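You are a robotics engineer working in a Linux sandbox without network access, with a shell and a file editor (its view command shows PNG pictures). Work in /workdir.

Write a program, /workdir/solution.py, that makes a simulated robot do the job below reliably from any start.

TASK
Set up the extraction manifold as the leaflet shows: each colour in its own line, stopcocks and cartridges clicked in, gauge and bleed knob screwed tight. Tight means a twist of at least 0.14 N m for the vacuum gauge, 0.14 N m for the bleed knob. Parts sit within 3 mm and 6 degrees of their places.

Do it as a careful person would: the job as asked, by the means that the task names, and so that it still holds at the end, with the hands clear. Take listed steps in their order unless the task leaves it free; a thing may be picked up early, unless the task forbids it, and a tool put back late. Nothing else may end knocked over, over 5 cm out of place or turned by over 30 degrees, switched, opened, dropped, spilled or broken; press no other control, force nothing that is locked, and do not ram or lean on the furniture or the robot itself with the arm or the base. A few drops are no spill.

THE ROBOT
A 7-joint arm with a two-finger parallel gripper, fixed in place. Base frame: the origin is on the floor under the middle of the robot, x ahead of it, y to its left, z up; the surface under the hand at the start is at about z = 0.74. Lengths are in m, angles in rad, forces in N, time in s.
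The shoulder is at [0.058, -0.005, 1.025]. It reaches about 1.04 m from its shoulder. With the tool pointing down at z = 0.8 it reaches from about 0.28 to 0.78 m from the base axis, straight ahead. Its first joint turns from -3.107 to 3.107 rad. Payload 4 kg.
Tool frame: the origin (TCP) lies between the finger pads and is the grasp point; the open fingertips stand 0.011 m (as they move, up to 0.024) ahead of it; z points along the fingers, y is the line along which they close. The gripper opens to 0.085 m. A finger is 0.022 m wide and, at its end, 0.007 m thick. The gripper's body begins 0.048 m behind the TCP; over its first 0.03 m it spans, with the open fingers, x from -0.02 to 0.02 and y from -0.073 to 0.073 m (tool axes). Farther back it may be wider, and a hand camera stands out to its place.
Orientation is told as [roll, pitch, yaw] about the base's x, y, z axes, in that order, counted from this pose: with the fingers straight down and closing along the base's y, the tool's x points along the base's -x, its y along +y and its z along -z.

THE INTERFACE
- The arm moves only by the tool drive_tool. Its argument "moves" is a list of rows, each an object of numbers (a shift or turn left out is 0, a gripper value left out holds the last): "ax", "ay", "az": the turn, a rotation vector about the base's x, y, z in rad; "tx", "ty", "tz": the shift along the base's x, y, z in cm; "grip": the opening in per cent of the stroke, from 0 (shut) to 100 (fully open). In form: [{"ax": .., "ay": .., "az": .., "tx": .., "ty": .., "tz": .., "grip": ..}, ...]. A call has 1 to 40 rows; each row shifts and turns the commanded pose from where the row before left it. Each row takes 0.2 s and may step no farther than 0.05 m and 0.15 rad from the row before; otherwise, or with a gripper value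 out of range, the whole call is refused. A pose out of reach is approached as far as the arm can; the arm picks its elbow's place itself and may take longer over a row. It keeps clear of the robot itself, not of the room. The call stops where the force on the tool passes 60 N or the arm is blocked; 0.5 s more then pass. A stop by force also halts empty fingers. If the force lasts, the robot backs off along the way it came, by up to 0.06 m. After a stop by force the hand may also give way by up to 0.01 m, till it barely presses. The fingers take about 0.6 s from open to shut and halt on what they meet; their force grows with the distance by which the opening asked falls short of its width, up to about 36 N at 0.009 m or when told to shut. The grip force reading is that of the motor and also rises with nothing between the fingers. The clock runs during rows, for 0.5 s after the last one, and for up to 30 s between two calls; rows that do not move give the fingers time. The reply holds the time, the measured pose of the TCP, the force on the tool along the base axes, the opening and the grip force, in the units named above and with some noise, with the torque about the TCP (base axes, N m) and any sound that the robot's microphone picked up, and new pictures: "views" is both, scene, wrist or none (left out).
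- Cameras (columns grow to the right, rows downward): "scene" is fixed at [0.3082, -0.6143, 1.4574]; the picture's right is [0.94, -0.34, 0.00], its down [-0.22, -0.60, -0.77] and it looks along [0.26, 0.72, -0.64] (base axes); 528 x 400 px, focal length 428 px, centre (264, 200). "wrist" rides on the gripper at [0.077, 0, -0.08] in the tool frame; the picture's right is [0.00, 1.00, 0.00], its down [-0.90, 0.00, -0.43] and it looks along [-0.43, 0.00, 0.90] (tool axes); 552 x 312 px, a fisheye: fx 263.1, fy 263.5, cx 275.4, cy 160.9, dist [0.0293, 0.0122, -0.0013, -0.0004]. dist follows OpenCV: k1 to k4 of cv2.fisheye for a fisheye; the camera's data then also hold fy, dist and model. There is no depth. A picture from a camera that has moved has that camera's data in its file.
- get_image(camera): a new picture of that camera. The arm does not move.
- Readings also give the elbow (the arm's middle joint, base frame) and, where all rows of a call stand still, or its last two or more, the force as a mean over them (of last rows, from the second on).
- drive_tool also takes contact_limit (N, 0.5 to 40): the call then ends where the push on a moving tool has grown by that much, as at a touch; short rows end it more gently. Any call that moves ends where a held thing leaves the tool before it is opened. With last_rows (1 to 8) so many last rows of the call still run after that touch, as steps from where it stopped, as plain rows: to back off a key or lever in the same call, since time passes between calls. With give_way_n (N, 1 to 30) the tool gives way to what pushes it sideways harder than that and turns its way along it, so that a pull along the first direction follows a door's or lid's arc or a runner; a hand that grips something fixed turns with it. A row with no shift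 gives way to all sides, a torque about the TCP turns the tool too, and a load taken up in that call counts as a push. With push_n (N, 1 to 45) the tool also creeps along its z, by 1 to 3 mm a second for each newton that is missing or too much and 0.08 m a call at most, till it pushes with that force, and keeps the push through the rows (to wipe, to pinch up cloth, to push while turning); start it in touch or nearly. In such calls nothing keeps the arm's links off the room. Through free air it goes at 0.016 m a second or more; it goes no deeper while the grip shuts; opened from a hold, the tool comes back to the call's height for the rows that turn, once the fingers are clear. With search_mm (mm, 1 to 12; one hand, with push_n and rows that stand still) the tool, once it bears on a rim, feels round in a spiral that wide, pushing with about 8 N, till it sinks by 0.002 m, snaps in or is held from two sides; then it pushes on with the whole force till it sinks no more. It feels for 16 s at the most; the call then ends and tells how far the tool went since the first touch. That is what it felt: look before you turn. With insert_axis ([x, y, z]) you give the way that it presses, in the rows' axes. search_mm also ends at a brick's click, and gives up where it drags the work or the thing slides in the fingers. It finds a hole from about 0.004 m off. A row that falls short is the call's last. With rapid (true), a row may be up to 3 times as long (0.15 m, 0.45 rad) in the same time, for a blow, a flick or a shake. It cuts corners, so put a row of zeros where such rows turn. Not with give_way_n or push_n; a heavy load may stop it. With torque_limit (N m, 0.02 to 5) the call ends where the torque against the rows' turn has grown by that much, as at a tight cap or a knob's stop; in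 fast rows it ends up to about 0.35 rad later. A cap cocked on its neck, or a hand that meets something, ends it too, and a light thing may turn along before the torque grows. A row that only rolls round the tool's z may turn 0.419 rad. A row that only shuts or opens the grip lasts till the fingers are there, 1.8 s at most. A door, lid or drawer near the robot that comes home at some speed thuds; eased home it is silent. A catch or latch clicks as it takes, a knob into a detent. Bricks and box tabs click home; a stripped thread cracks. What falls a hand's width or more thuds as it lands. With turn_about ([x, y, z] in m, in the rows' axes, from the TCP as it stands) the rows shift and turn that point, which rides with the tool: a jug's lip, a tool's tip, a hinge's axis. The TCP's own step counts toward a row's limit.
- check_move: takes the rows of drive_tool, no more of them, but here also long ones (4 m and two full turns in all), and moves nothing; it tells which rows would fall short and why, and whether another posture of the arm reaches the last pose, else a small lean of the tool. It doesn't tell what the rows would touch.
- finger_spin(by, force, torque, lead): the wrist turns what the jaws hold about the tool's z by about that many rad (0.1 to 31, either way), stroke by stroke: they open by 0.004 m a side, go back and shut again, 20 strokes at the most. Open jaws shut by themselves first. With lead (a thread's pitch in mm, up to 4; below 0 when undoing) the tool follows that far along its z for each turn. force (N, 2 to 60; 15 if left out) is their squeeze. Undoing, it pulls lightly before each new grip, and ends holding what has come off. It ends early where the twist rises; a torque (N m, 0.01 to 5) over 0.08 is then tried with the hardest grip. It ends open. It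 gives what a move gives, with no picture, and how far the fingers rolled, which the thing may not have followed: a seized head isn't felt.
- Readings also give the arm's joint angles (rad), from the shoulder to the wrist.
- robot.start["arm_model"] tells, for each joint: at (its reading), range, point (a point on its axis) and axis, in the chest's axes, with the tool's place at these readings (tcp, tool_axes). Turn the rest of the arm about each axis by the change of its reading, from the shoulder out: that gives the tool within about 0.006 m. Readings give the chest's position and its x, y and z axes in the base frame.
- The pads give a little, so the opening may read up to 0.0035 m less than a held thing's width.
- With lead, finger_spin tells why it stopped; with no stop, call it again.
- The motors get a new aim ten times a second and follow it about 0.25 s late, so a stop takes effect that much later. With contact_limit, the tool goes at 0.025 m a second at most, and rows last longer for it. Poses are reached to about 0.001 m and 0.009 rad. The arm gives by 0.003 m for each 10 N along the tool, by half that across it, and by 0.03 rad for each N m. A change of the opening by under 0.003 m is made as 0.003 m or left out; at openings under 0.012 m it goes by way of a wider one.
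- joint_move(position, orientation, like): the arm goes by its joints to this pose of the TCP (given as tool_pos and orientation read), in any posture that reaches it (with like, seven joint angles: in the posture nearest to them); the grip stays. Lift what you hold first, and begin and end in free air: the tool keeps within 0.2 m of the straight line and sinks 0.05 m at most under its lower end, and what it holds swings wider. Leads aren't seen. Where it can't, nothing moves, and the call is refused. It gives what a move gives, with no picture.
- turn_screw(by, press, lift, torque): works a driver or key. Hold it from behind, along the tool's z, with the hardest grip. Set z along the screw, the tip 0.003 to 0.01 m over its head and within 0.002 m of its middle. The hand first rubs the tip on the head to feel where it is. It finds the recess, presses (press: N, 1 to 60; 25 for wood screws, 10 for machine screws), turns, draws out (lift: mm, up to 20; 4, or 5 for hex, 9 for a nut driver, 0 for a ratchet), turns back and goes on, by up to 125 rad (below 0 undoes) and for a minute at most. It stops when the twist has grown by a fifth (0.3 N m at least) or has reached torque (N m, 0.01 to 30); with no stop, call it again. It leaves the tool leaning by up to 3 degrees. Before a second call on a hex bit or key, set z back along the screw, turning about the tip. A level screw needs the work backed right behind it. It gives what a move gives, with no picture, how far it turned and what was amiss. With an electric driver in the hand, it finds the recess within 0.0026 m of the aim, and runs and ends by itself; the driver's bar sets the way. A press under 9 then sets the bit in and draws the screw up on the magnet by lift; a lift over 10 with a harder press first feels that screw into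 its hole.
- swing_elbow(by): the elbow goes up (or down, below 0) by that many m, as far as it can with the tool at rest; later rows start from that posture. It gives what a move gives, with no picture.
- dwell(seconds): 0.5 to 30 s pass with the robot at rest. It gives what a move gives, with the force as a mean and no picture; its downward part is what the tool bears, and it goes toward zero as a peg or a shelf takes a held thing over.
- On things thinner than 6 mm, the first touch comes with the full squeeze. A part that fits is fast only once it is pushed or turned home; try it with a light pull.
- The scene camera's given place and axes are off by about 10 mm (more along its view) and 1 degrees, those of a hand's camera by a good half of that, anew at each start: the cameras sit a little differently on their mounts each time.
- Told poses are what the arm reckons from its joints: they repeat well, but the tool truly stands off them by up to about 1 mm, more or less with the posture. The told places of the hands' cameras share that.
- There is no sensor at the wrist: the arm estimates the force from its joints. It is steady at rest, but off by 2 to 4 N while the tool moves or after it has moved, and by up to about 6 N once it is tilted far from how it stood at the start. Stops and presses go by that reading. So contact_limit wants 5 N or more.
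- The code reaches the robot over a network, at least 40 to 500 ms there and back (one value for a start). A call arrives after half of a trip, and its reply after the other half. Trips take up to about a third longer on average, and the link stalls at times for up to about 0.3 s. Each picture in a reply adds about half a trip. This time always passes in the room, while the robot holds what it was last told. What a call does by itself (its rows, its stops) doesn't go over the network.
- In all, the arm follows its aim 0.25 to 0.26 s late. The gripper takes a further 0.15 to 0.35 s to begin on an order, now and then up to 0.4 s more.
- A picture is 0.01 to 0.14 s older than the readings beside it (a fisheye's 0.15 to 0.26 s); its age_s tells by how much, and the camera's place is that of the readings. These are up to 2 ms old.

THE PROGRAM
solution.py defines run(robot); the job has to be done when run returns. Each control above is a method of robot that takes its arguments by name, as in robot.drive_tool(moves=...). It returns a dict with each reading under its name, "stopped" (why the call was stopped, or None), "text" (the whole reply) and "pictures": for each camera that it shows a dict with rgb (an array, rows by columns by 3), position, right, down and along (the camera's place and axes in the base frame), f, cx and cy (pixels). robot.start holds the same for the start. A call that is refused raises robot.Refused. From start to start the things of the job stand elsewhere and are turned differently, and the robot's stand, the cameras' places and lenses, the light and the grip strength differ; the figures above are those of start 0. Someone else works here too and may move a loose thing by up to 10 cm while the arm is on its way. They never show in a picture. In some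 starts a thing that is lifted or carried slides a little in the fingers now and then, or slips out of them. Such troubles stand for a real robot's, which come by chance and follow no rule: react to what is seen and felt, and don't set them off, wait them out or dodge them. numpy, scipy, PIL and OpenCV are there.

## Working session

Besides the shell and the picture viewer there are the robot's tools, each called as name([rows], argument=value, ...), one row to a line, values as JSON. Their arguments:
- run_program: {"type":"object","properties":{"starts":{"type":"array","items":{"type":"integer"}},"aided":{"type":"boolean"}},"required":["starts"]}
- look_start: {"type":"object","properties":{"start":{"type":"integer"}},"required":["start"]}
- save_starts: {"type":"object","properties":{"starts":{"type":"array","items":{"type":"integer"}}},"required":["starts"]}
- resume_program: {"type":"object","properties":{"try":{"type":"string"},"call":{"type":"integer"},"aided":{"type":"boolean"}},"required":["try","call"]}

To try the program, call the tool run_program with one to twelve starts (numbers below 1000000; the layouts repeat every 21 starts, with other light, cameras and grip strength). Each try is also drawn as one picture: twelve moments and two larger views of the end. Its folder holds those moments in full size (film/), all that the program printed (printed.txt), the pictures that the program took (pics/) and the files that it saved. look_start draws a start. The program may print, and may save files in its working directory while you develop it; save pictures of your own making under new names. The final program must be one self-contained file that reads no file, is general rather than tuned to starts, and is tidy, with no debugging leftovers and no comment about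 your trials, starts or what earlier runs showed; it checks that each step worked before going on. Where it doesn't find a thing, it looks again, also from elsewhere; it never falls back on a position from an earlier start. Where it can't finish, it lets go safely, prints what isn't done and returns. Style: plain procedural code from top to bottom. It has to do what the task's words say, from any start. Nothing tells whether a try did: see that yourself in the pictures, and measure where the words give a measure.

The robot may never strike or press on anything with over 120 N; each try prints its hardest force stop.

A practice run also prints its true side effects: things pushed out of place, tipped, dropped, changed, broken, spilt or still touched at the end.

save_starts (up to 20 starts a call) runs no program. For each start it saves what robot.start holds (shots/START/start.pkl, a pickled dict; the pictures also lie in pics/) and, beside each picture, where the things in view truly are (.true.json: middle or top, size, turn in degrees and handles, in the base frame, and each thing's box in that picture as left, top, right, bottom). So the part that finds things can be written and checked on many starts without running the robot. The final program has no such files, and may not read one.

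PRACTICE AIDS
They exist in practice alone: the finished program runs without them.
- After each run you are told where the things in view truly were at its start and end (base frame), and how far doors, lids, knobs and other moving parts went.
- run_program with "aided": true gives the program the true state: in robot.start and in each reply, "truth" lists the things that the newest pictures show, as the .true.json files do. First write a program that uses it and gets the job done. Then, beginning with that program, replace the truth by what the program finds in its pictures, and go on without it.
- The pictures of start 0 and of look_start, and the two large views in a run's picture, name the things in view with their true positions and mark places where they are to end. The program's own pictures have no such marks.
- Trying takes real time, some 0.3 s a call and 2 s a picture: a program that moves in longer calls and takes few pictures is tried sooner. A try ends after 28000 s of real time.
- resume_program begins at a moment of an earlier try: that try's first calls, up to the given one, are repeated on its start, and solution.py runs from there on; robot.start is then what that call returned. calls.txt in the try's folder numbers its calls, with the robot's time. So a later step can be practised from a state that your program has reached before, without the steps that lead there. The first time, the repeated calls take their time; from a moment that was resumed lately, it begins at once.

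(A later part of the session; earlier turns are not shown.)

View /workdir/v/m.png

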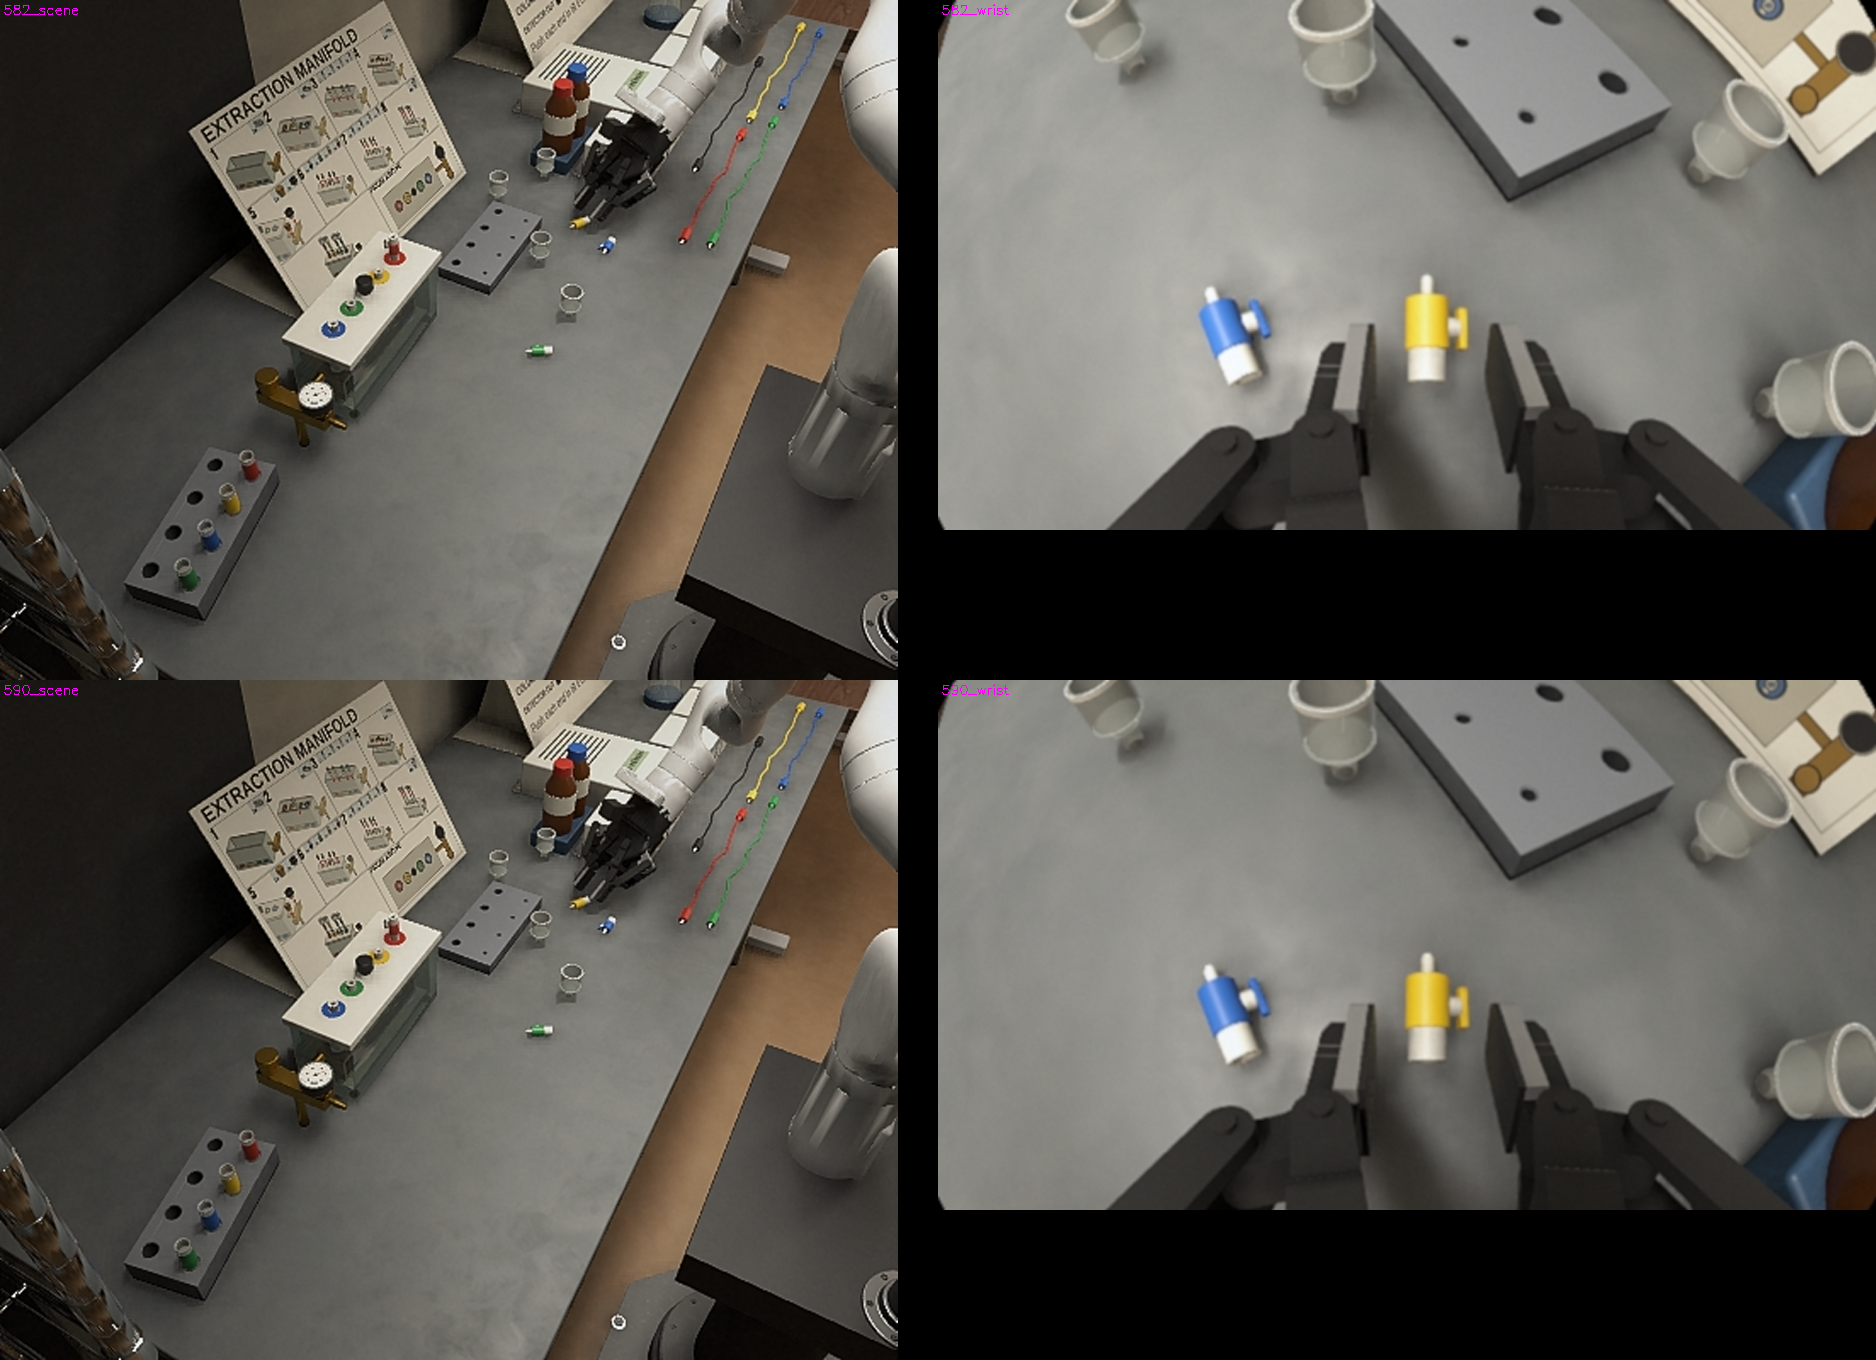

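```bash
cd /workdir && md5sum solution.py solution_final_078.py && wc -l src/*.py && sed -n 1,330p src/a_shapes.py
```

```text
34fcab7476b644ce3fc65be6b0110773  solution.py
34fcab7476b644ce3fc65be6b0110773  solution_final_078.py
  328 src/a_shapes.py
  157 src/b_vision.py
  249 src/c_search.py
  317 src/d_motion.py
  221 src/e_things.py
  700 src/f_job.py
   65 src/z_debug.py
 2037 total
"""Sets up the extraction manifold as its leaflet shows.

Every thing is described by a few cylinders and boxes. The same description serves to find
it in the hand camera's pictures (by fitting its edges) and to keep the hand clear of it.
Poses are 4 x 4 matrices; a part's origin is the middle of its foot, its z points up.
"""
import collections
import functools
import heapq
import itertools

import cv2
import numpy as np
from numpy.linalg import inv as inverse
from scipy.spatial.transform import Rotation

TABLE = 0.74
UP = np.array([0.0, 0.0, 1.0])

# What a surface looks like. Where two meet, the earlier one tells what edge to look for.
RED, YELLOW, GREEN, BLUE, BRASS, TINTED, DARK, BRIGHT, PALE, PLAIN, GLASS = range(11)
COLOURS = ("red", "yellow", "green", "blue")
HUES = ((0, 24), (46, 24), (130, 55), (220, 40), (42, 30))  # middle and half width, degrees
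LINES = (-0.072, -0.032, 0.032, 0.072)              # along the chamber, in the colours' order
STUDS = {"bleed knob": (0.1603, -0.036), "gauge": (0.1603, 0.032)}
SLOTS = (-0.069, -0.023, 0.023, 0.069)              # along the rack and the holder
ROWS = {"tube": 0.024, "cartridge": -0.024}         # across the rack
HEIGHT = {"tube": 0.080, "cartridge": 0.070, "stopcock": 0.035, "cup": 0.048, "gauge": 0.028, "bleed knob": 0.025}

# How wide a part is where it is held, how far over its foot the fingertips stand, what it goes into,
# how far over that thing's foot it comes to rest by its own weight, and how deep it has entered by then.
Part = collections.namedtuple("Part", "width level host height depth")
PARTS = {"carrier": Part(0.018, 0.066, "chamber", 0.011, 0.097),
         "tube": Part(0.0158, 0.064, "carrier", 0.006, 0.037),
         "lid": Part(0.022, 0.023, "chamber", 0.101, 0.007),
         "bleed knob": Part(0.0266, 0.012, "chamber", 0.0897, 0.001),
         "gauge": Part(0.0392, 0.013, "chamber", 0.085, 0.0055),
         "stopcock": Part(0.0117, 0.0265, "lid", 0.022, 0.005),
         "cartridge": Part(0.0158, 0.051, "lid", 0.048, 0.008),
         "cup": Part(0.0281, 0.028, "lid", 0.104, 0.014)}

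# A thing's name is its kind and, if it has one, its line. These are the leaflet's steps.
STEPS = ([("carrier",)] + [("tube", line) for line in range(4)] + [("lid",), ("bleed knob",), ("gauge",)]
         + [(kind, line) for kind in ("stopcock", "cartridge", "cup") for line in range(4)])


class Stuck(Exception):
    """A step that can't be done."""


class Lost(Stuck):
    """A thing that can't be found anywhere."""


# ---------------------------------------------------------------- poses

def pose(x=0.0, y=0.0, z=0.0, yaw=0.0, pitch=0.0):
    """A shift, then a turn about z, then a turn about the new y."""
    c, s, cp, sp = np.cos(yaw), np.sin(yaw), np.cos(pitch), np.sin(pitch)
    return np.array([[c * cp, -s, c * sp, x], [s * cp, c, s * sp, y], [-sp, 0, cp, z], [0, 0, 0, 1.0]])


def screw(step):
    """The pose of a shift (step[:3]) and a rotation vector (step[3:])."""
    T = pose(*step[:3])
    T[:3, :3] = cv2.Rodrigues(np.array(step[3:], float))[0]
    return T


def unscrew(T):
    return np.r_[T[:3, 3], Rotation.from_matrix(T[:3, :3]).as_rotvec()]


def apply(T, points):
    return np.asarray(points) @ T[:3, :3].T + T[:3, 3]


def raised(T, height):
    return pose(z=height) @ T


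def yaw_of(T):
    """The turn about the vertical, told by the y axis, which leaning leaves level."""
    return np.arctan2(-T[0, 1], T[1, 1])


def wrap(angle):
    return (angle + np.pi) % (2 * np.pi) - np.pi


def apart(A, B):
    return np.linalg.norm(A[:3, 3] - B[:3, 3])


# ---------------------------------------------------------------- shapes

def cylinder(radius, z0, z1, look, x=0.0, y=0.0, frame=np.eye(4)):
    """A piece is its frame, its half sizes, whether it is round, and its look."""
    return frame @ pose(x, y, (z0 + z1) / 2), np.array([radius, radius, (z1 - z0) / 2]), True, look


def disc(radius, z, look, x=0.0, y=0.0):
    return cylinder(radius, z - 0.0001, z + 0.0001, look, x, y)


def box(x0, x1, y0, y1, z0, z1, look, frame=np.eye(4)):
    low, high = np.array([x0, y0, z0]), np.array([x1, y1, z1])
    return frame @ pose(*(low + high) / 2), abs(high - low) / 2, False, look


def solids(pieces):
    """A shape: the pieces as one array for each of their four entries."""
    return tuple(np.array(column) for column in zip(*pieces))


def placed(shape, T):
    return (T @ shape[0],) + shape[1:]


def grown(shape, margin):
    return (shape[0], shape[1] + margin) + shape[2:]


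def joined(shapes):
    return tuple(np.concatenate(column) for column in zip(*shapes))


def picked(shape, which):
    return tuple(column[which] for column in shape)


@functools.lru_cache(None)
def shape_of(kind, colour=None):
    """A thing's pieces in its own frame."""
    lines = list(enumerate(LINES))
    along_x, along_y = pose(pitch=np.pi / 2), pose(yaw=np.pi / 2, pitch=np.pi / 2)
    if kind == "chamber":
        pieces = [box(-.108, .108, s * .0365, s * .0445, 0, .108, GLASS) for s in (-1, 1)]
        pieces += [box(s * .100, s * .108, -.0445, .0445, 0, .108, GLASS) for s in (-1, 1)]
        pieces += [disc(.007, .0005, DARK, s * .0952, t * .0321) for s in (-1, 1) for t in (-1, 1)]
        pieces += [box(x - .014, x + .014, -.0447, -.0446, .0158, .0273, c) for c, x in lines]
        pieces += [box(-.09, .09, -.0445, -.044, .013, .030, PLAIN)]
        pieces += [cylinder(.004, .0805, .0905, BRASS, *xy) for xy in STUDS.values()]
        pieces += [box(.150, .171, -.0495, .045, .0626, .0805, BRASS),
                   cylinder(.005, .108, .150, BRASS, frame=pose(z=.0715) @ along_x),
                   cylinder(.004, .045, .069, BRASS, frame=pose(.1603, 0, .0715) @ along_y),
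                   cylinder(.005, 0, .0626, BRASS, .1603, 0)]
    elif kind == "carrier":
        pieces = [box(-.0985, .0985, -.0345, .0345, 0, .006, PLAIN),
                  box(-.0985, .0985, -.018, .018, .006, .0422, PLAIN),
                  cylinder(.006, .0422, .068, PLAIN), cylinder(.009, .068, .086, PLAIN)]
        pieces += [disc(.0157, .0424, c, x) for c, x in lines] + [disc(.0103, .0425, PLAIN, x) for x in LINES]
    elif kind == "lid":
        pieces = [box(-.098, .098, -.0345, .0345, 0, .007, PLAIN), box(-.112, .112, -.048, .048, .007, .0181, PLAIN),
                  box(-.1115, .1115, -.0478, .0478, .0181, .0183, BRIGHT),
                  cylinder(.007, .0184, .025, DARK), cylinder(.011, .025, .040, DARK)]
        for c, x in lines:
            pieces += [disc(.0143, .0184, c, x), cylinder(.0062, .0185, .027, PALE, x), disc(.0022, .027, DARK, x)]
    elif kind == "tube":
        pieces = [cylinder(.0075, 0, .0525, PLAIN), cylinder(.008, .0525, .0783, colour),
                  cylinder(.0082, .0783, .080, BRIGHT), disc(.0066, .080, PLAIN)]
    elif kind == "cartridge":
        pieces = [cylinder(.002, 0, .008, PALE), cylinder(.0068, .008, .0325, PALE),
                  cylinder(.0082, .0325, .062, colour), cylinder(.0081, .062, .0697, PALE),
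                  cylinder(.0081, .0697, .070, BRIGHT), disc(.0058, .070, PLAIN)]
    elif kind == "stopcock":
        pieces = [cylinder(.002, 0, .008, PALE), cylinder(.0068, .008, .0248, colour),
                  cylinder(.006, .0248, .035, PALE), cylinder(.003, -.0115, 0, PALE, frame=pose(z=.0165) @ along_y),
                  box(-.002, .002, -.014, -.0115, .0095, .0235, colour), disc(.0022, .035, PLAIN)]
    elif kind == "cup":
        pieces = [cylinder(.005, 0, .014, PALE), cylinder(.010, .014, .020, PALE), cylinder(.0144, .020, .0474, PALE),
                  disc(.0147, .0475, BRIGHT), disc(.0126, .0476, PLAIN)]
    elif kind == "gauge":
        pieces = [cylinder(.010, 0, .0125, PLAIN), cylinder(.0195, .0123, .025, DARK),
                  cylinder(.0199, .025, .0279, PALE), disc(.0182, .028, BRIGHT), disc(.0019, .0283, DARK)]
    elif kind == "bleed knob":
        pieces = [cylinder(.010, 0, .0135, BRASS), cylinder(.0135, .0135, .0253, BRASS)]
    elif kind == "holder":
        pieces = [box(-.089, .089, -.044, .044, 0, .0179, PLAIN)]
        pieces += [disc(r, .018, DARK, x, y) for x in SLOTS for y, r in ((-.024, .003), (.024, .0066))]
    elif kind == "rack":
        pieces = [box(-.089, .089, -.044, .044, 0, .034, PLAIN)]
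    elif kind == "full rack":
        pieces = [box(-.089, .089, -.044, .044, 0, .034, PLAIN)]
        for x in SLOTS:
            pieces += [cylinder(.008, .0565, .0825, TINTED, x, ROWS["tube"]),
                       disc(.0078, .0826, PLAIN, x, ROWS["tube"]),
                       cylinder(.008, .036, .0665, TINTED, x, ROWS["cartridge"]),
                       cylinder(.0079, .0665, .074, BRIGHT, x, ROWS["cartridge"])]
    elif kind == "leaflet":
        sheet = pose(z=.003, pitch=0.52)
        pieces = [box(0, .001, -.2115, .2115, 0, .297, BRIGHT, sheet), box(.002, .16, -.21, .21, 0, .002, PLAIN)]
        pieces += [cylinder(.0085, -.0002, 0, c, frame=sheet @ pose(0, -.081 - .586 * x, .0425) @ along_x)
                   for c, x in lines]
    else:   # the neighbour's apparatus: two bottles in a tray, beside white cases
        pieces = [box(-.035, .032, -.097, .036, 0, .019, BLUE), box(-.166, -.054, -.11, .02, 0, .0495, PLAIN),
                  box(-.166, -.054, -.11, .02, .0495, .05, BRIGHT), box(-.166, .122, -.4, -.115, 0, .055, PLAIN)]
        for colour, y in ((RED, 0), (BLUE, -.0615)):
            pieces += [cylinder(.028, .019, .122, PLAIN, 0, y), cylinder(.0135, .124, .141, colour, 0, y)]
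    return solids(pieces)


def surface(frame, half, is_round, spacing):
    """Points all over a piece."""
    ticks = [np.linspace(-h, h, int(np.ceil(2 * h / spacing)) + 1) for h in half]
    points = np.stack(np.meshgrid(*ticks), -1).reshape(-1, 3)
    points = points[(abs(points) > half - 1e-9).any(1)]
    if is_round:
        points[:, :2] *= (abs(points[:, :2]).max(1) / (np.hypot(*points[:, :2].T) + 1e-12))[:, None]
    return apply(frame, points)


def distances(shape, points, most=0.04):
    """How far each point lies outside the shape, up to most."""
    frames, halves, rounds, _ = shape
    centres, extents = frames[:, :3, 3], np.einsum("pij,pj->pi", abs(frames[:, :3, :3]), halves) + most
    near = np.flatnonzero(((centres + extents > points.min(0)) & (centres - extents < points.max(0))).all(1))
    point, piece = np.nonzero((abs(points[:, None] - centres[near]) < extents[near]).all(2))
    piece = near[piece]
    local = np.einsum("ni,nij->nj", points[point] - centres[piece], frames[piece, :3, :3])
    out, radial = abs(local) - halves[piece], np.hypot(local[:, 0], local[:, 1]) - halves[piece, 0]
    out[rounds[piece], 0], out[rounds[piece], 1] = radial[rounds[piece]], -1
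    least = np.full(len(points), most)
    np.minimum.at(least, point, np.linalg.norm(np.maximum(out, 0), axis=1) + np.minimum(out.max(1), 0))
    return least


def cast(shape, eye, targets):
    """The piece that each ray from the eye meets first (-1: none), and where (1: at the target)."""
    frames, halves, rounds, _ = shape
    start = np.einsum("pi,pij->pj", eye - frames[:, :3, 3], frames[:, :3, :3])
    way = ((targets - eye) @ frames[:, :3, :3]) + 1e-12
    start, halves = start[:, None], halves[:, None]
    one, other = (-halves - start) / way, (halves - start) / way
    enter, leave = np.minimum(one, other).max(2), np.maximum(one, other).min(2)
    a, b = (way[..., :2] ** 2).sum(2), (way * start)[..., :2].sum(2)
    square = b * b - a * ((start[..., :2] ** 2).sum(2) - halves[..., 0] ** 2)
    root = np.sqrt(np.maximum(square, 0))
    enter[rounds] = np.maximum(enter, (-b - root) / a)[rounds]
    leave[rounds] = np.where(square > 0, np.minimum(leave, (root - b) / a), -1)[rounds]
    enter[(enter > leave) | (enter < 0)] = np.inf
    depth = enter.min(0)
    return np.where(np.isfinite(depth), enter.argmin(0), -1), depth


def outlines(shape, eye):
    """Points along the pieces' edges as the eye sees them, with tangents and their piece.

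    Glass has none, nor has a print that is seen edge on.
    """
    found = []
    for i, (frame, half, is_round, look) in enumerate(zip(*shape)):
        local_eye = apply(inverse(frame), eye)
        if look == GLASS or half.min() < 0.0003 and abs(local_eye[half.argmin()]) < 0.25 * np.linalg.norm(local_eye):
            continue
        spacing = 0.012 * np.linalg.norm(local_eye)
        levels = (half[2],) if half[2] < 0.0005 else (half[2], -half[2])
        strokes = []
        if is_round:
            count = int(np.clip(6.3 * half[0] / spacing, 8, 32))
            turn = np.arange(count) * 2 * np.pi / count
            c, s, zero = np.cos(turn), np.sin(turn), np.zeros(count)
            for z in levels:
                found.append((apply(frame, np.c_[half[0] * c, half[0] * s, zero + z]),
                              np.c_[-s, c, zero] @ frame[:3, :3].T, np.full(count, i)))
            spread = np.arccos(half[0] / max(half[0], np.hypot(*local_eye[:2])))
            for side in np.arctan2(local_eye[1], local_eye[0]) + np.array([-spread, spread]):
                strokes.append(((half[0] * np.cos(side), half[0] * np.sin(side), 0), 2))
        else:
            for s in (-1, 1):
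                strokes += [((0, s * half[1], z), 0) for z in levels] + [((s * half[0], 0, z), 1) for z in levels]
                strokes += [((s * half[0], t * half[1], 0), 2) for t in (-1, 1)]
        for middle, axis in strokes:
            count = int(min(2 * half[axis] / spacing, 14))
            if count:
                steps = ((np.arange(count) + 0.5) / count * 2 - 1)[:, None] * half[axis] * np.eye(3)[axis]
                found.append((apply(frame, middle + steps), np.tile(frame[:3, axis], (count, 1)), np.full(count, i)))
    return joined(found)


def edges(shape, eye):
    """The edges that show: points, a step across each, and the look that the step leaves."""
    points, tangents, owner = outlines(shape, eye)
    across = np.cross(tangents, points - eye)
    across *= 0.0003 / (np.linalg.norm(across, axis=1)[:, None] + 1e-12)
    opaque = np.flatnonzero(shape[3] != GLASS)
    piece, depth = cast(picked(shape, opaque), eye, np.r_[points - across, points + across])
    piece, depth = np.where(piece < 0, -1, opaque[piece]).reshape(2, -1), depth.reshape(2, -1)
    looks = np.where(piece < 0, PLAIN, shape[3][piece])
    own = piece == owner
    shows = (own[0] != own[1]) & (np.where(own[0], depth[1], depth[0]) > 0.985) & (looks[0] != looks[1])
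    across[looks[1] < looks[0]] *= -1
    return points[shows], across[shows], looks.min(0)[shows]


# ---------------------------------------------------------------- the hand

OPEN = 0.0853
CAMERA = np.array([0.077, 0.0, -0.08])
SIGHT = np.array([-0.432, 0.0, 0.902])


def fingertip(gap):
    """How far the fingertips stand ahead of the TCP."""
    return np.sqrt(0.0575 ** 2 - (0.037 - (OPEN - gap) / 2) ** 2) - 0.033


def fingers(gap):
    """The fingers in the tool's frame."""
    tip, pieces = fingertip(gap), []
    for width, thickness, front, back in ((.011, .008, 0, .018), (.011, .013, .018, .041), (.0175, .033, .041, .060),
                                          (.020, .033, .060, .080), (.014, .052, .060, .080)):
        outer = min(gap / 2 + thickness, 0.075)
        pieces += [box(-width, width, side * gap / 2, side * outer, tip - back, tip - front, PLAIN) for side in (-1, 1)]
    return solids(pieces)


@functools.lru_cache(None)
def hand(gap):
    """Fingers, palm, camera and wrist in the tool's frame, as points with a margin each (x, y, z, margin)."""
    pieces = [(piece, 0.007 if i < 4 else 0.011) for i, piece in enumerate(zip(*fingers(gap)))]
    span = 0.063 + 0.11 * gap
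    pieces += [(box(-.014, .014, -span, span, -.1, -.05, PLAIN), 0.012),
               (box(-.02, .02, -.045, .045, -.1, -.05, PLAIN), 0.014),
               (box(.03, .10, -.04, .04, -.14, -.065, PLAIN), 0.016),
               (cylinder(.045, -.36, -.09, PLAIN), 0.024)]
    return np.concatenate([np.insert(surface(*piece[:3], spacing), 3, max(spacing - 0.009, 0) / 2, axis=1)
                           for piece, spacing in pieces])
```

```bash
cd /workdir && cat src/e_things.py
```

```text
# ---------------------------------------------------------------- knowing where things are

SEEN = 0.26     # the share of its edges that a thing shows at least

# The flat tops on which a small part may rest: half length, half width and height.
TOPS = {("holder",): (0.089, 0.044, 0.018), ("rack",): (0.089, 0.044, 0.034), ("lid",): (0.112, 0.048, 0.0184)}


def family(name):
    """A thing and all that stands in or on it."""
    return [name] + [kin for part, host in state["on"].items() if host == name for kin in family(part)]


def figure(name):
    """The shape of a thing's family, in the thing's own frame."""
    back = inverse(state["things"][name])
    return joined([placed(shape_of(*kin), back @ state["things"][kin]) for kin in family(name)])


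def shift(name, T):
    """Notes a thing's new pose. Its family goes along."""
    change = T @ inverse(state["things"][name])
    for kin in family(name):
        state["things"][kin] = change @ state["things"][kin]


def floor_under(kind, T):
    """The height of the table, or of the flat top that bears a small part at T."""
    for top in TOPS.keys() & state["things"].keys() if kind in HEIGHT else ():
        x, y, z = apply(inverse(state["things"][top]), middle_of(kind, T))
        if abs(x) < TOPS[top][0] and abs(y) < TOPS[top][1] and z > TOPS[top][2]:
            return state["things"][top][2, 3] + TOPS[top][2]
    return TABLE


def confirmed(name, pictures, least=SEEN):
    """Whether the pictures show the thing near its known pose, which is then corrected."""
    kind, T = name[0], state["things"][name]
    fallen, floor = name in state["fallen"], floor_under(kind, T)
    T, share = recognise(kind, shape_of(*name), T, pictures, others(name), fallen, floor)
    trace_fit("confirm", name, T, share, pictures)  #DBG
    if share > least:
        shift(name, T)
    return share > least


def overview(between=False):
    """Pictures of all the table, from a grid of places over it or from between these."""
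    rows, columns = (np.arange(between / 2, count + 0.1) for count in (2, 3))
    return [overhead(0.40 + 0.17 * row, state["end"] - 0.17 - 0.23 * column)
            for column in columns for row in rows[::(-1) ** int(column)]]


def seek(name, pictures, low, high, rejected=()):
    """Takes the likeliest place in an area for the thing's, and gives the share of its edges that show there.

    A small part is also sought on the holder and, if it has fallen, on the other flat tops.
    """
    kind, things, fallen = name[0], state["things"], name in state["fallen"]
    shape, blockers = figure(name) if name in things else shape_of(*name), others(*family(name)) + list(rejected)
    plan = plan_of(pictures, np.maximum(low, state["area"][0]), np.minimum(high, state["area"][1]), blockers)
    tried = guesses(plan, shape, rests_of(kind, fallen, TABLE))
    for top in [top for top in list(TOPS)[:3 if fallen else 1] if top in things and kind in HEIGHT]:
        middle, floor = things[top][:2, 3], things[top][2, 3] + TOPS[top][2]
        plan = plan_of(pictures, middle - 0.12, middle + 0.12, others(name, top) + list(rejected))
        tried += [(score, T) for score, T in guesses(plan, shape, rests_of(kind, fallen, floor))
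                  if floor_under(kind, T) == floor]
    if name in things and not (rejected and kind in HEIGHT):
        tried.append((tried[0][0], things[name]))
    T, _ = likeliest(kind, shape, tried, pictures, blockers)
    if T is None:
        raise Stuck(f"the {called(name)} can't be seen")
    T, share = recognise(kind, shape, T, pictures, blockers, fallen, floor_under(kind, T))
    trace_fit("seek", name, T, share, pictures)  #DBG
    if name in things:
        shift(name, T)
    things[name] = T
    return share


def as_shown(name, picture, point):
    """A thing's pose, corrected a little about a point by one picture, and which of its edge points were met."""
    spreads = (0.0005, 0.0005, 0.0004, 0, 0, 0.002)
    return fit(shape_of(*name), state["things"][name], [picture], spreads, pose(*point), others(name))


def recheck(name, picture, point):
    """Takes over where a picture shows a thing, if it does so clearly. Gives which edge points were met."""
    T, met = as_shown(name, picture, point)
    if len(met) > 50: trace_fit("recheck", name, T, share_of(met), [picture])  #DBG
    if len(met) > 50 and share_of(met) > 0.38:
        shift(name, raised(T, state["things"][name][2, 3] - T[2, 3]))
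    return met


def close_looks(name):
    """Two pictures of a thing's known place, from different sides."""
    point = middle_of(name[0], state["things"][name])
    if name[0] in HEIGHT:
        return [look_at(point, 0.17, yaw, 0.1) for yaw in (2.3, -2.3)]
    across = yaw_of(state["things"][name]) - np.arctan2(point[1], point[0])
    return [look_at(point, 0.23, across + side, 0) for side in (np.pi / 2, -np.pi / 2)]


def in_sight(name, least=SEEN):
    """Whether close looks show a thing near its known pose, which is then corrected."""
    pictures = close_looks(name)
    return confirmed(name, pictures[1:], least) and confirmed(name, pictures, least)


def locate(name):
    """Makes sure of a thing's pose.

    If it is gone, it is sought (with what it stands in) nearby and then all over the table,
    leaving out what was mistaken for it.
    """
    if in_sight(name, 0.55 if name in state["fallen"] else SEEN):
        return
    base = name
    while base in state["on"]:
        base = state["on"][base]
    known = state["things"][base]
    x, y, _ = middle_of(base[0], known)
    pictures = [look_at(np.array([x, y, TABLE]), 0.36, yaw, 0.3) for yaw in (-1.9, np.pi, 1.9)]
    seek(base, pictures, (x - 0.2, y - 0.2), (x + 0.2, y + 0.2))
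    if in_sight(name):
        return
    for between, tries in ((False, 2), (True, 4), (False, 8)):
        shift(base, known)
        pictures, rejected = overview(between), []
        for _ in range(tries):
            seek(base, pictures, *state["area"], rejected)
            if in_sight(name):
                return
            x, y, z = middle_of(base[0], state["things"][base])
            rejected.append(solids([cylinder(0.02, z - 0.02, z + 0.02, PLAIN, x, y)]))
        state["fallen"].add(base)
    shift(base, known)
    raise Lost(f"the {called(name)} can't be found")


def explore():
    """Finds the table's ends and gives pictures of all of it. A shelf stands beyond its left end."""
    pictures = []
    for y in (-0.1, 0.1, 0.3, 0.5):
        pictures.append(overhead(0.45, y))
        end = state["end"] = table_edge(pictures, (0.36, -0.3), (0.6, 0.8), 1, 1)
        if end is not None:
            break
    else:
        raise Stuck("the table's end can't be seen")
    state["room"].append(box(0, 1.2, end + 0.02, end + 0.5, 0, 2, PLAIN))
    pictures = overview()
    front = table_edge(pictures, (0.1, -0.3), (0.5, 0.2), 0, -1)
    if front is None:
        raise Stuck("the table's front can't be seen")
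    state["room"].append(box(front + 0.68, front + 1, -1, 1, 0, 2, PLAIN))
    state["area"] = np.array([[front + 0.025, end - 1.1], [front + 0.66, end - 0.02]])
    trace("table", front, end)  #DBG
    return pictures


def calibrate(pictures, close):
    """Learns from pictures of the lid how the camera sits on its mount. Gives the share of its edges that were met."""
    lid = state["things"]["lid",]
    views = close + best_views(pictures, lid[:3, 3], max(7 - len(close), 4))
    state["mount"], share = calibrated(views, shape_of("lid"), lid, state["mount"])
    for picture in pictures + close:
        picture["pose"] = picture["told"] @ state["mount"]
    trace("mount", unscrew(state["mount"]) * 1000, share)  #DBG
    return share


def sort_rack():
    """Tells which colour stands in which place of the rack."""
    name, things = ("full rack",), state["things"]
    locate(name)
    pictures = close_looks(name)
    confirmed(name, pictures)
    rack = things["rack",] = things.pop(name)
    for kind, row in ROWS.items():
        places = [rack @ pose(x, row, 0.004) for x in SLOTS]
        shares = np.array([[share_of(settle(kind, shape_of(kind, line), T, pictures, [])[1]) for T in places]
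                           for line in range(4)])
        order = max(itertools.permutations(range(4)), key=lambda order: shares[range(4), order].sum())
        trace(kind, order, np.round(shares, 2).tolist())  #DBG
        for line, slot in enumerate(order):
            things[kind, line], state["on"][kind, line] = places[slot], ("rack",)


def survey():
    """Calibrates the camera and finds all things."""
    large = [("lid",), ("carrier",), ("chamber",), ("leaflet",), ("apparatus",), ("full rack",), ("holder",)]
    far = [(0.33, 1.7, 0.2), (0.33, -1.7, 0.2)]
    near = [(0.18, yaw, 0) for yaw in (-0.55, -2.3)] + [(0.18, np.pi, 0.6)] + [(0.18, yaw, 0) for yaw in (2.3, 0.55)]
    pictures = explore()
    for _ in range(3):
        state["things"], close = {}, []
        seek(("lid",), pictures, *state["area"])
        for looks in (far, near):
            calibrate(pictures, close)
            for name in large:
                seek(name, pictures, *state["area"])
            close += [look_at(middle_of("lid", state["things"]["lid",]), *look) for look in looks]
        if calibrate(pictures, close) > 0.5:
            break
        state["mount"] = np.eye(4)
        pictures = overview()
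    else:
        raise Stuck("the camera can't be calibrated")
    for name in large:
        confirmed(name, pictures)
    small = [name for kind in ("stopcock", "gauge", "bleed knob", "cup") for name in STEPS if name[0] == kind]
    for name in [name for name in small if seek(name, pictures, *state["area"]) < 0.4]:
        locate(name)
    sort_rack()
    plan = plan_of(pictures, *state["area"], others())
    marks = np.maximum(evidence(plan, TABLE, TINTED, 0.003), evidence(plan, TABLE, DARK, 0.003))
    state["litter"] = plan["grid"][marks > 0.75]
```

```bash
cd /workdir && sed -n 1,380p src/f_job.py
```

```text
# ---------------------------------------------------------------- taking hold

TURNS = np.arange(24) * np.pi / 12
FLATS = (np.arange(8) + 0.5) * np.pi / 4    # of a stopcock's hub
BODY, HANDLE = [0, 1, 2], [3, 4]            # a stopcock's pieces

# The tool's pose, the width between the pads, whether the part can be set upright from this grip,
# how much worse it is than the best one, and the direction from which the hand comes to it.
Grip = collections.namedtuple("Grip", "tool width final drawback back", defaults=[UP])


def tilt_of(T):
    return np.arccos(np.clip(T[2, 2], -1, 1))


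def to_be_righted(kind, T):
    """Whether a part has to be turned toward upright on the table before it can be set in."""
    return kind in ("tube", *STUDS) or not lies(T)


def grips(kind, T):
    """The ways to hold a part that is at T, the best first. From the final ones it can be set upright."""
    part, floor = PARTS[kind], floor_under(kind, T)

    def skimming(level, width, turn, lean, final, drawback):
        """The pads' lowest corners lie under this level of the part and clear its floor."""
        x, y, z = apply(T, [0, 0, level])
        corner = pose(x, y, max(z - 0.011, floor + 0.0012), heading_of(T) + turn, lean)
        return Grip(corner @ DOWN @ pose(np.copysign(0.011, lean), 0, -fingertip(width)), width, final, drawback)

    def pinches(turns, offsets, drawback):
        """On as much of the part as lies between the pads; the worse if it is askew or widest at their edges."""
        *place, height = middle_of(kind, T)
        for lean, turn, share in itertools.product((0, 0.25, -0.25, 0.5, -0.5, 0.785, -0.785), turns, offsets):
            lift = 0.011 * np.sin(lean)
            tips = (pose(*place, max(height - 0.011, floor + 0.0012) + abs(lift), heading_of(T) + turn)
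                    @ pose(share * (0.007 + 0.15 * HEIGHT[kind] * np.cos(turn) ** 2) - lift, pitch=lean) @ DOWN)
            x, y, z = apply(inverse(tips) @ T, outside_of((kind, 0), 0.003)[:, :3]).T
            between, inner = (y[np.minimum(0.011 - abs(x), -z) > inset] for inset in (-0.001, 0.003))
            if len(inner):
                width = np.ptp(between)
                unsteady = 150 * (width - np.ptp(inner)) + 2.5 * np.sin(2 * turn) ** 4 * lies(T) + 0.2 * abs(share)
                tool = tips @ pose(0, between.min() + width / 2, -fingertip(width))
                yield Grip(tool, width, False, drawback + unsteady, -tool[:3, 2])

    hub = 0.0335 if kind == "stopcock" else max(part.level + 0.003, 0.0195)
    if stands(T):
        for lean, yaw in itertools.product((0, 0.15, 0.3, 0.45, 0.6, 0.785), TURNS):
            tips = pose(*apply(T, [0, 0, part.level + 0.009 * lean * (kind == "lid")]), yaw, lean) @ DOWN
            yield Grip(tips @ pose(z=-fingertip(part.width)), part.width, True, 0)
    elif not lies(T):
        yield from (skimming(hub, 0.026 if kind == "stopcock" else part.width, turn, 0.96, True, 0) for turn in TURNS)
        yield from pinches(TURNS[::2], [0], 1.5)
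    elif kind in STUDS:
        yield skimming(hub, part.width, 0, min(max(tilt_of(T) / 2, tilt_of(T) - 0.6), 0.96), True, 0)
        yield from pinches((0, np.pi), (0, 0.5, -0.5), 1.5)
    else:
        yield skimming(hub, part.width, 0, 0.785, True, 0)
        yield skimming(hub - 0.0024, part.width, 0, 0.96, True, 0.1)
        yield skimming(hub + 0.014, part.width, 0, 0, False, 0)
        yield skimming(hub - 0.008, part.width, np.pi, 0, False, 0)
        yield from pinches((0, np.pi) if kind in ROWS else TURNS, (0, 0.5, -0.5, 1, -1), 0.5)


def seat_of(name):
    """Where a part comes to rest in its place, before it is pushed or screwed home."""
    part = PARTS[name[0]]
    x, y = STUDS.get(name[0], (LINES[name[1]] if len(name) > 1 else 0, 0))
    return state["things"][part.host,] @ pose(x, y, part.height)


def placing(name, hold):
    """The merit and the tool's pose of the best way to set a part in from this hold."""
    part, shape = PARTS[name[0]], obstacles(name)
    if name[0] in STUDS and hold[2, 2] > -0.998:
        return -np.inf, None
    goals = [seat_of(name) @ pose(yaw=turn) @ inverse(hold) for turn in (TURNS if name[0] in HEIGHT else [0])]
    return best_of([(ease(T, part.depth + 0.03), T) for T in goals], lambda T: crowding(T, part.width + 0.01, shape))


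def tightness(way, shape):
    """How much a grip suffers from what stands around; steeply so in the last millimetres."""
    tight = crowding(way.tool, way.width + 0.011, shape, way.back)
    return tight + 8 * max(tight - 0.55, 0)


def choose_grip(name):
    """The best grip, its number and whether the part has to be put aside after it; None if there is no room."""
    T, shape, onward = state["things"][name], obstacles(name), {}

    def loss(option):
        way, number, aside = option
        tight, hold = tightness(way, shape), inverse(way.tool) @ T
        if aside or tight == np.inf:
            return tight
        key = round(hold[0, 2], 1) if name[0] in HEIGHT else number
        if key not in onward:
            onward[key] = placing(name, hold)[0]
        return tight + 0.5 - onward[key]

    options = []
    for number, way in enumerate(grips(name[0], T)):
        merit = ease(way.tool, 0.06) - way.drawback - 2 * state["missed"][name, number]
        detour = 2 if way.final and not stands(T) and to_be_righted(name[0], T) else 3
        options += [(merit - detour, (way, number, True))] + [(merit, (way, number, False))] * way.final
    return best_of(options, loss)[1]


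def way_out():
    """The nearest pose of the tool, level with the present one, from which the held part can go straight up."""
    body, shape, start = laden_hand(), obstacles(state["held"]), state["tool"]
    least = min(clearance(body, raised(start, 0.005), shape) - 0.002, 0.003)
    for distance, turn in itertools.product(np.arange(0, 0.11, 0.02), TURNS[::2]):
        across = [pose(d * np.cos(turn), d * np.sin(turn)) @ start for d in np.linspace(0, distance, 5)]
        path = [raised(T, 0.005) for T in across] + [raised(across[-1], up) for up in np.arange(0.015, 0.1, 0.01)]
        if ease(across[-1]) > -np.inf and all(clearance(body, T, shape) > least for T in path):
            return across[-1]
    return start


def take(name):
    """Picks a part up. Gives whether it has to be put aside and taken again."""
    kind, things = name[0], state["things"]
    if any(tried == name for tried, _ in state["missed"]):
        look_around(name)
    for attempt in range(4):
        locate(name)
        planned, choice = things[name], choose_grip(name)
        if choice is None:
            raise Stuck("there is no room to take hold of it")
        way, number, aside = choice
        trace("grip", name, (number, aside))  #DBG
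        jaws(max(way.width + 0.011, 0.045))
        travel(pose(*0.06 * way.back) @ way.tool)
        met = recheck(name, photograph(), middle_of(kind, planned))
        if share_of(met) > 0.2 - 0.04 * attempt and apart(planned, things[name]) < 0.005:
            break
    else:
        raise Stuck("it looks different from each side")
    way = way._replace(tool=pose(*middle_of(kind, things[name]) - middle_of(kind, planned)) @ way.tool)
    state["missed"][name, number] += 1
    move(pose(*0.04 * way.back) @ way.tool, gap=way.width + 0.011)
    move(pose(*0.025 * way.back) @ way.tool)
    arrived(move(way.tool, step=0.005, contact_limit=8), way.tool, 0.003)
    jaws(way.width - 0.005 if kind == "cup" or aside else 0)
    if PARTS[kind].width < state["gap"] < way.width - 0.004:
        jaws(PARTS[kind].width - 0.005)
    trace_grasp(name, way)  #DBG
    if not PARTS[kind].width - 0.003 < state["gap"] < way.width + 0.003:
        state["fallen"].add(name)
        raise Stuck("the fingers missed it")
    if aside:
        state["missed"].clear()
    state["fallen"].discard(name)
    hold = inverse(state["tool"]) @ things[name]
    if way.final:
        hold = screw([0, 0, 0, *np.cross(hold[:3, 2], hold[:3, 2] * [1, 0, 1])]) @ hold
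        hold[1, 3] = 0
    state["on"].pop(name, None)
    state.update(held=name, hold=hold, grasped=hold)
    free = way_out()
    righting = min(tilt_of(things[name]), np.pi / 2) if way.final and to_be_righted(kind, things[name]) else 0
    state.update(origin=free @ hold, rest=free @ pose(pitch=-righting) @ hold)
    if apart(free, state["tool"]) > 0.01:
        trace("   WAY OUT", free[:3, 3] - state["tool"][:3, 3])  #DBG
        move(raised(state["tool"], 0.005), raised(free, 0.005), step=0.005, contact_limit=8)
    move(*ascent(state["tool"], state["tool"][2, 3] + 0.05), step=0.02)
    return aside


def let_go():
    """Opens the fingers and draws them up."""
    state["held"] = None
    jaws(state["gap"] + 0.01)
    move(*ascent(state["tool"], state["tool"][2, 3] + 0.04), step=0.02)


def put_down(T):
    """Lowers the held part till it rests, about at T, and lets go."""
    goal = T @ inverse(state["hold"])
    carry(raised(goal, 0.05))
    move(raised(goal, -0.001), step=0.005, contact_limit=6)
    let_go()


def unload():
    """Frees the hand after a mishap: a part that isn't in its seat goes back where it was taken from."""
    try:
        if state["held"] and state["held"] not in state["on"]:
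            put_down(state["origin"])
    except Stuck as trouble:
        print(f"While putting a part back: {trouble}.")
    let_go()


def from_chamber(T):
    return distances(placed(shape_of("chamber"), state["things"]["chamber",]), T[None, :3, 3], 0.2)[0]


def spare_place(name, kept_free):
    """A place on the table for the held part, clear of the shapes to be kept free, where it is easy to take again."""
    shape, body, back = joined([obstacles(name)] + kept_free), outside_of(name), inverse(state["hold"])
    rest, lowest = state["rest"], apply(state["rest"], body[:, :3])[:, 2].min()
    rest = inverse(pose(*middle_of(name[0], rest)[:2], lowest - TABLE, heading_of(rest))) @ rest
    standing, options = picked(shape, shape[0][:, 2, 3] > TABLE), []
    for x, y in itertools.product(*(np.arange(a + 0.04, b - 0.04, 0.03) for a, b in state["area"].T)):
        tidy = (abs(state["litter"] - (x, y)).max(1) > 0.025 + HEIGHT.get(name[0], 0) / 2).all()
        for turn in TURNS[::2] if tidy and 0.35 < np.hypot(x, y) < 0.75 else ():
            T = pose(x, y, 0, np.arctan2(y, x) + turn) @ rest
            to_edge = (apply(T, body[:, :3])[:, :2] - state["area"][0]).min() + 0.02
            room = min(clearance(body[::3], T, standing), to_edge)
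            if room > 0.015:
                onward = 0 if stands(T) else max(ease(next(grips(name[0], T)).tool, 0.06), -3)
                merit = ease(T @ back) + onward + 30 * room + 3 * min(from_chamber(T), 0.12)
                options.append((merit - apart(T, state["origin"]), T))
    _, T = best_of(options, lambda T: crowding(T @ back, state["gap"] + 0.01, shape)
                   + (0 if stands(T) else crowding(next(grips(name[0], T)).tool, 0.045, shape)))
    if T is None:
        raise Stuck("there is no room to put it aside")
    return T


def put_aside(name, kept_free):
    take(name)
    put_down(spare_place(name, kept_free))


def loose_parts():
    """The parts that stand in nothing."""
    return [name for name in state["things"] if name[0] in PARTS and name not in state["on"]]


def movable_parts():
    """The loose parts that there is room to take."""
    return [name for name in loose_parts() if choose_grip(name)]


def nearest(names, points):
    """Of these things, the one that is nearest to the points, and its distance."""
    return min(((name, distances(placed(shape_of(*name), state["things"][name]), points, 0.2).min()) for name in names),
               key=lambda entry: entry[1], default=(None, np.inf))


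def look_around(name):
    """Makes sure of the loose parts near a part, as one of them may have come to lie in the hand's way."""
    point = middle_of(name[0], state["things"][name])
    for other in loose_parts():
        if other != name and nearest([other], point[None])[1] < 0.1:
            trace("look around", other)  #DBG
            locate(other)


def make_room(name):
    """Puts aside the nearest loose part that hems a part in."""
    point = middle_of(name[0], state["things"][name])
    other, distance = nearest(movable_parts(), point[None])
    if distance < 0.1:
        trace("make room", other)  #DBG
        put_aside(other, [solids([cylinder(0.1, TABLE, TABLE + 0.1, PLAIN, *point[:2])])])


# ---------------------------------------------------------------- setting in

def regard_hold(picture):
    """Corrects how the held part sits in the fingers, in which it may have slid or tipped. Gives whether it shows.

    One picture hardly tells its distance, so it is taken to have moved sideways only where it is seen
    from above and that fits much better.
    """
    name, tool = state["held"], state["tool"]
    frame, grasped = pose(*apply(tool, [0, 0, 0.015]), yaw_of(tool)), tool @ state["grasped"]

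    def best_fit(asides, spreads):
        found = []
        for aside, drop in itertools.product(asides, (0, 0.006, -0.006, 0.012)):
            start = frame @ pose(aside, 0, -drop) @ inverse(frame) @ grasped
            T, met = fit(shape_of(*name), start, [picture], spreads, frame, others(name))
            found.append((share_of(met) - 10 * abs(drop), T))
        return max(found, key=lambda entry: entry[0])

    slender = name[0] in HEIGHT and name[0] != "stopcock"
    tip, spin = 0.003 if slender and stands(state["origin"]) else 0.03, 0 if slender else 0.15
    spreads = (0.0001, 0, 0.003, 0, 0, 0) if name[0] in STUDS else (0.0003, 0.0006, 0.003, tip, tip, spin)
    share, T = best_fit([0], spreads)
    freer, slid = best_fit((0, 0.006, -0.006, 0.011, -0.011), (0.003, 0.0006, 0.003, tip, 0.05, spin))
    moved = abs((inverse(frame) @ slid @ inverse(grasped) @ frame)[0, 3])
    sideways = tool[2, 2] < -0.85 and moved > 0.004 and freer > max(share + 0.12, 0.4)
    if sideways:
        trace("   SIDEWAYS", share, freer)  #DBG
        share, T, state["grasped"] = freer, slid, inverse(tool) @ slid
    trace_fit("hold", name, T, share, [picture], grasped)  #DBG
    if share > SEEN:
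        state["things"][name], state["hold"] = T, inverse(tool) @ T
    if sideways and name[0] in STUDS or share <= SEEN and name[0] not in HEIGHT:
        raise Stuck("it has shifted in the fingers")
    return share > SEEN


def lined_up(name):
    """The tool's pose that brings the held part to its seat; a round part keeps its turn."""
    seat = seat_of(name)
    if name[0] in HEIGHT:
        seat = seat @ pose(yaw=yaw_of(inverse(seat) @ state["things"][name]))
    return seat @ inverse(state["hold"])


def hover(name):
    """Brings the held part over its seat. Gives whether the thing that takes it seems to be there."""
    _, goal = placing(name, state["hold"])
    if goal is None:
        raise Stuck("there is no room to set it in")
    carry(raised(goal, PARTS[name[0]].depth + 0.03))
    picture = photograph()
    met = recheck((PARTS[name[0]].host,), picture, seat_of(name)[:3, 3])
    regard_hold(picture)
    return len(met) <= 50 or share_of(met) > SEEN


def set_in(name):
    """Lowers the held part into its seat, looking at both on the way.

    Where it meets the rim, it is tried a little nearer or farther, which the pictures tell least well.
    """
    part = PARTS[name[0]]
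    if not hover(name):
        locate((part.host,))
        hover(name)
    nudges = [(along, 0) for along in (0, 1, -1, 2, -2, 3, -3)]
    nudges += itertools.product((0.5, -0.5, 1.5, -1.5), (0.8, -0.8))
    for along, across in nudges:
        move(raised(lined_up(name), part.depth + 0.01), step=0.01)
        picture = photograph()
        recheck((part.host,), picture, seat_of(name)[:3, 3])
        regard_hold(picture)
        goal = pose(*apply(pose(yaw=yaw_of(state["tool"])), [0.0013 * along, 0.0013 * across, 0])) @ lined_up(name)
        move(raised(goal, part.depth + 0.005), step=0.003)
        if part.depth > 0.02:
            move(raised(goal, 0.008), step=0.005, contact_limit=6)
        reply = move(raised(goal, -0.009), step=0.002, contact_limit=6)
        left = state["tool"][2, 3] - goal[2, 3]
        trace_seat(name, left, reply)  #DBG
        allowed = max(part.depth / 2, 0.003) + 0.005 * (name[0] in STUDS)
        if reply["stopped"] and (click_cartridge(name) if name[0] == "cartridge" else left < allowed):
            state["on"][name] = (part.host,)
            return
        move(raised(goal, part.depth + 0.02), step=0.01)
    raise Stuck("it doesn't go in")


def clicks():
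    """Pushes the held part down firmly. Gives whether it clicked."""
    reply = move(raised(state["tool"], -0.03), step=0.0015, contact_limit=31)
    trace_reply("push", reply)  #DBG
    return "snap" in reply["text"]


def click_cartridge(name):
    """Pushes the held cartridge home. Gives whether it is in, rather than on the stopcock's rim.

    If it goes in but slides in the fingers before it clicks, the shut fingers press on its top.
    """
    seat = seat_of(name)
    if not clicks():
        seen = regard_hold(photograph())
        if not seen or apart(state["things"][name], seat) > 0.004 or tilt_of(state["things"][name]) > 0.07:
            return False
        state["on"][name] = ("lid",)
        let_go()
        jaws(0)
        top = pose(*apply(seat, [0, 0, HEIGHT["cartridge"] + 0.014]) - state["tool"][:3, 3]) @ state["tool"]
        move(top @ pose(z=-fingertip(0)))
        pressed = clicks()
        let_go()
        if not (pressed or sits(name)):
            state["fallen"].add(name)
            raise Stuck("it doesn't click in")
    state["held"], state["things"][name] = None, seat
    return True
```

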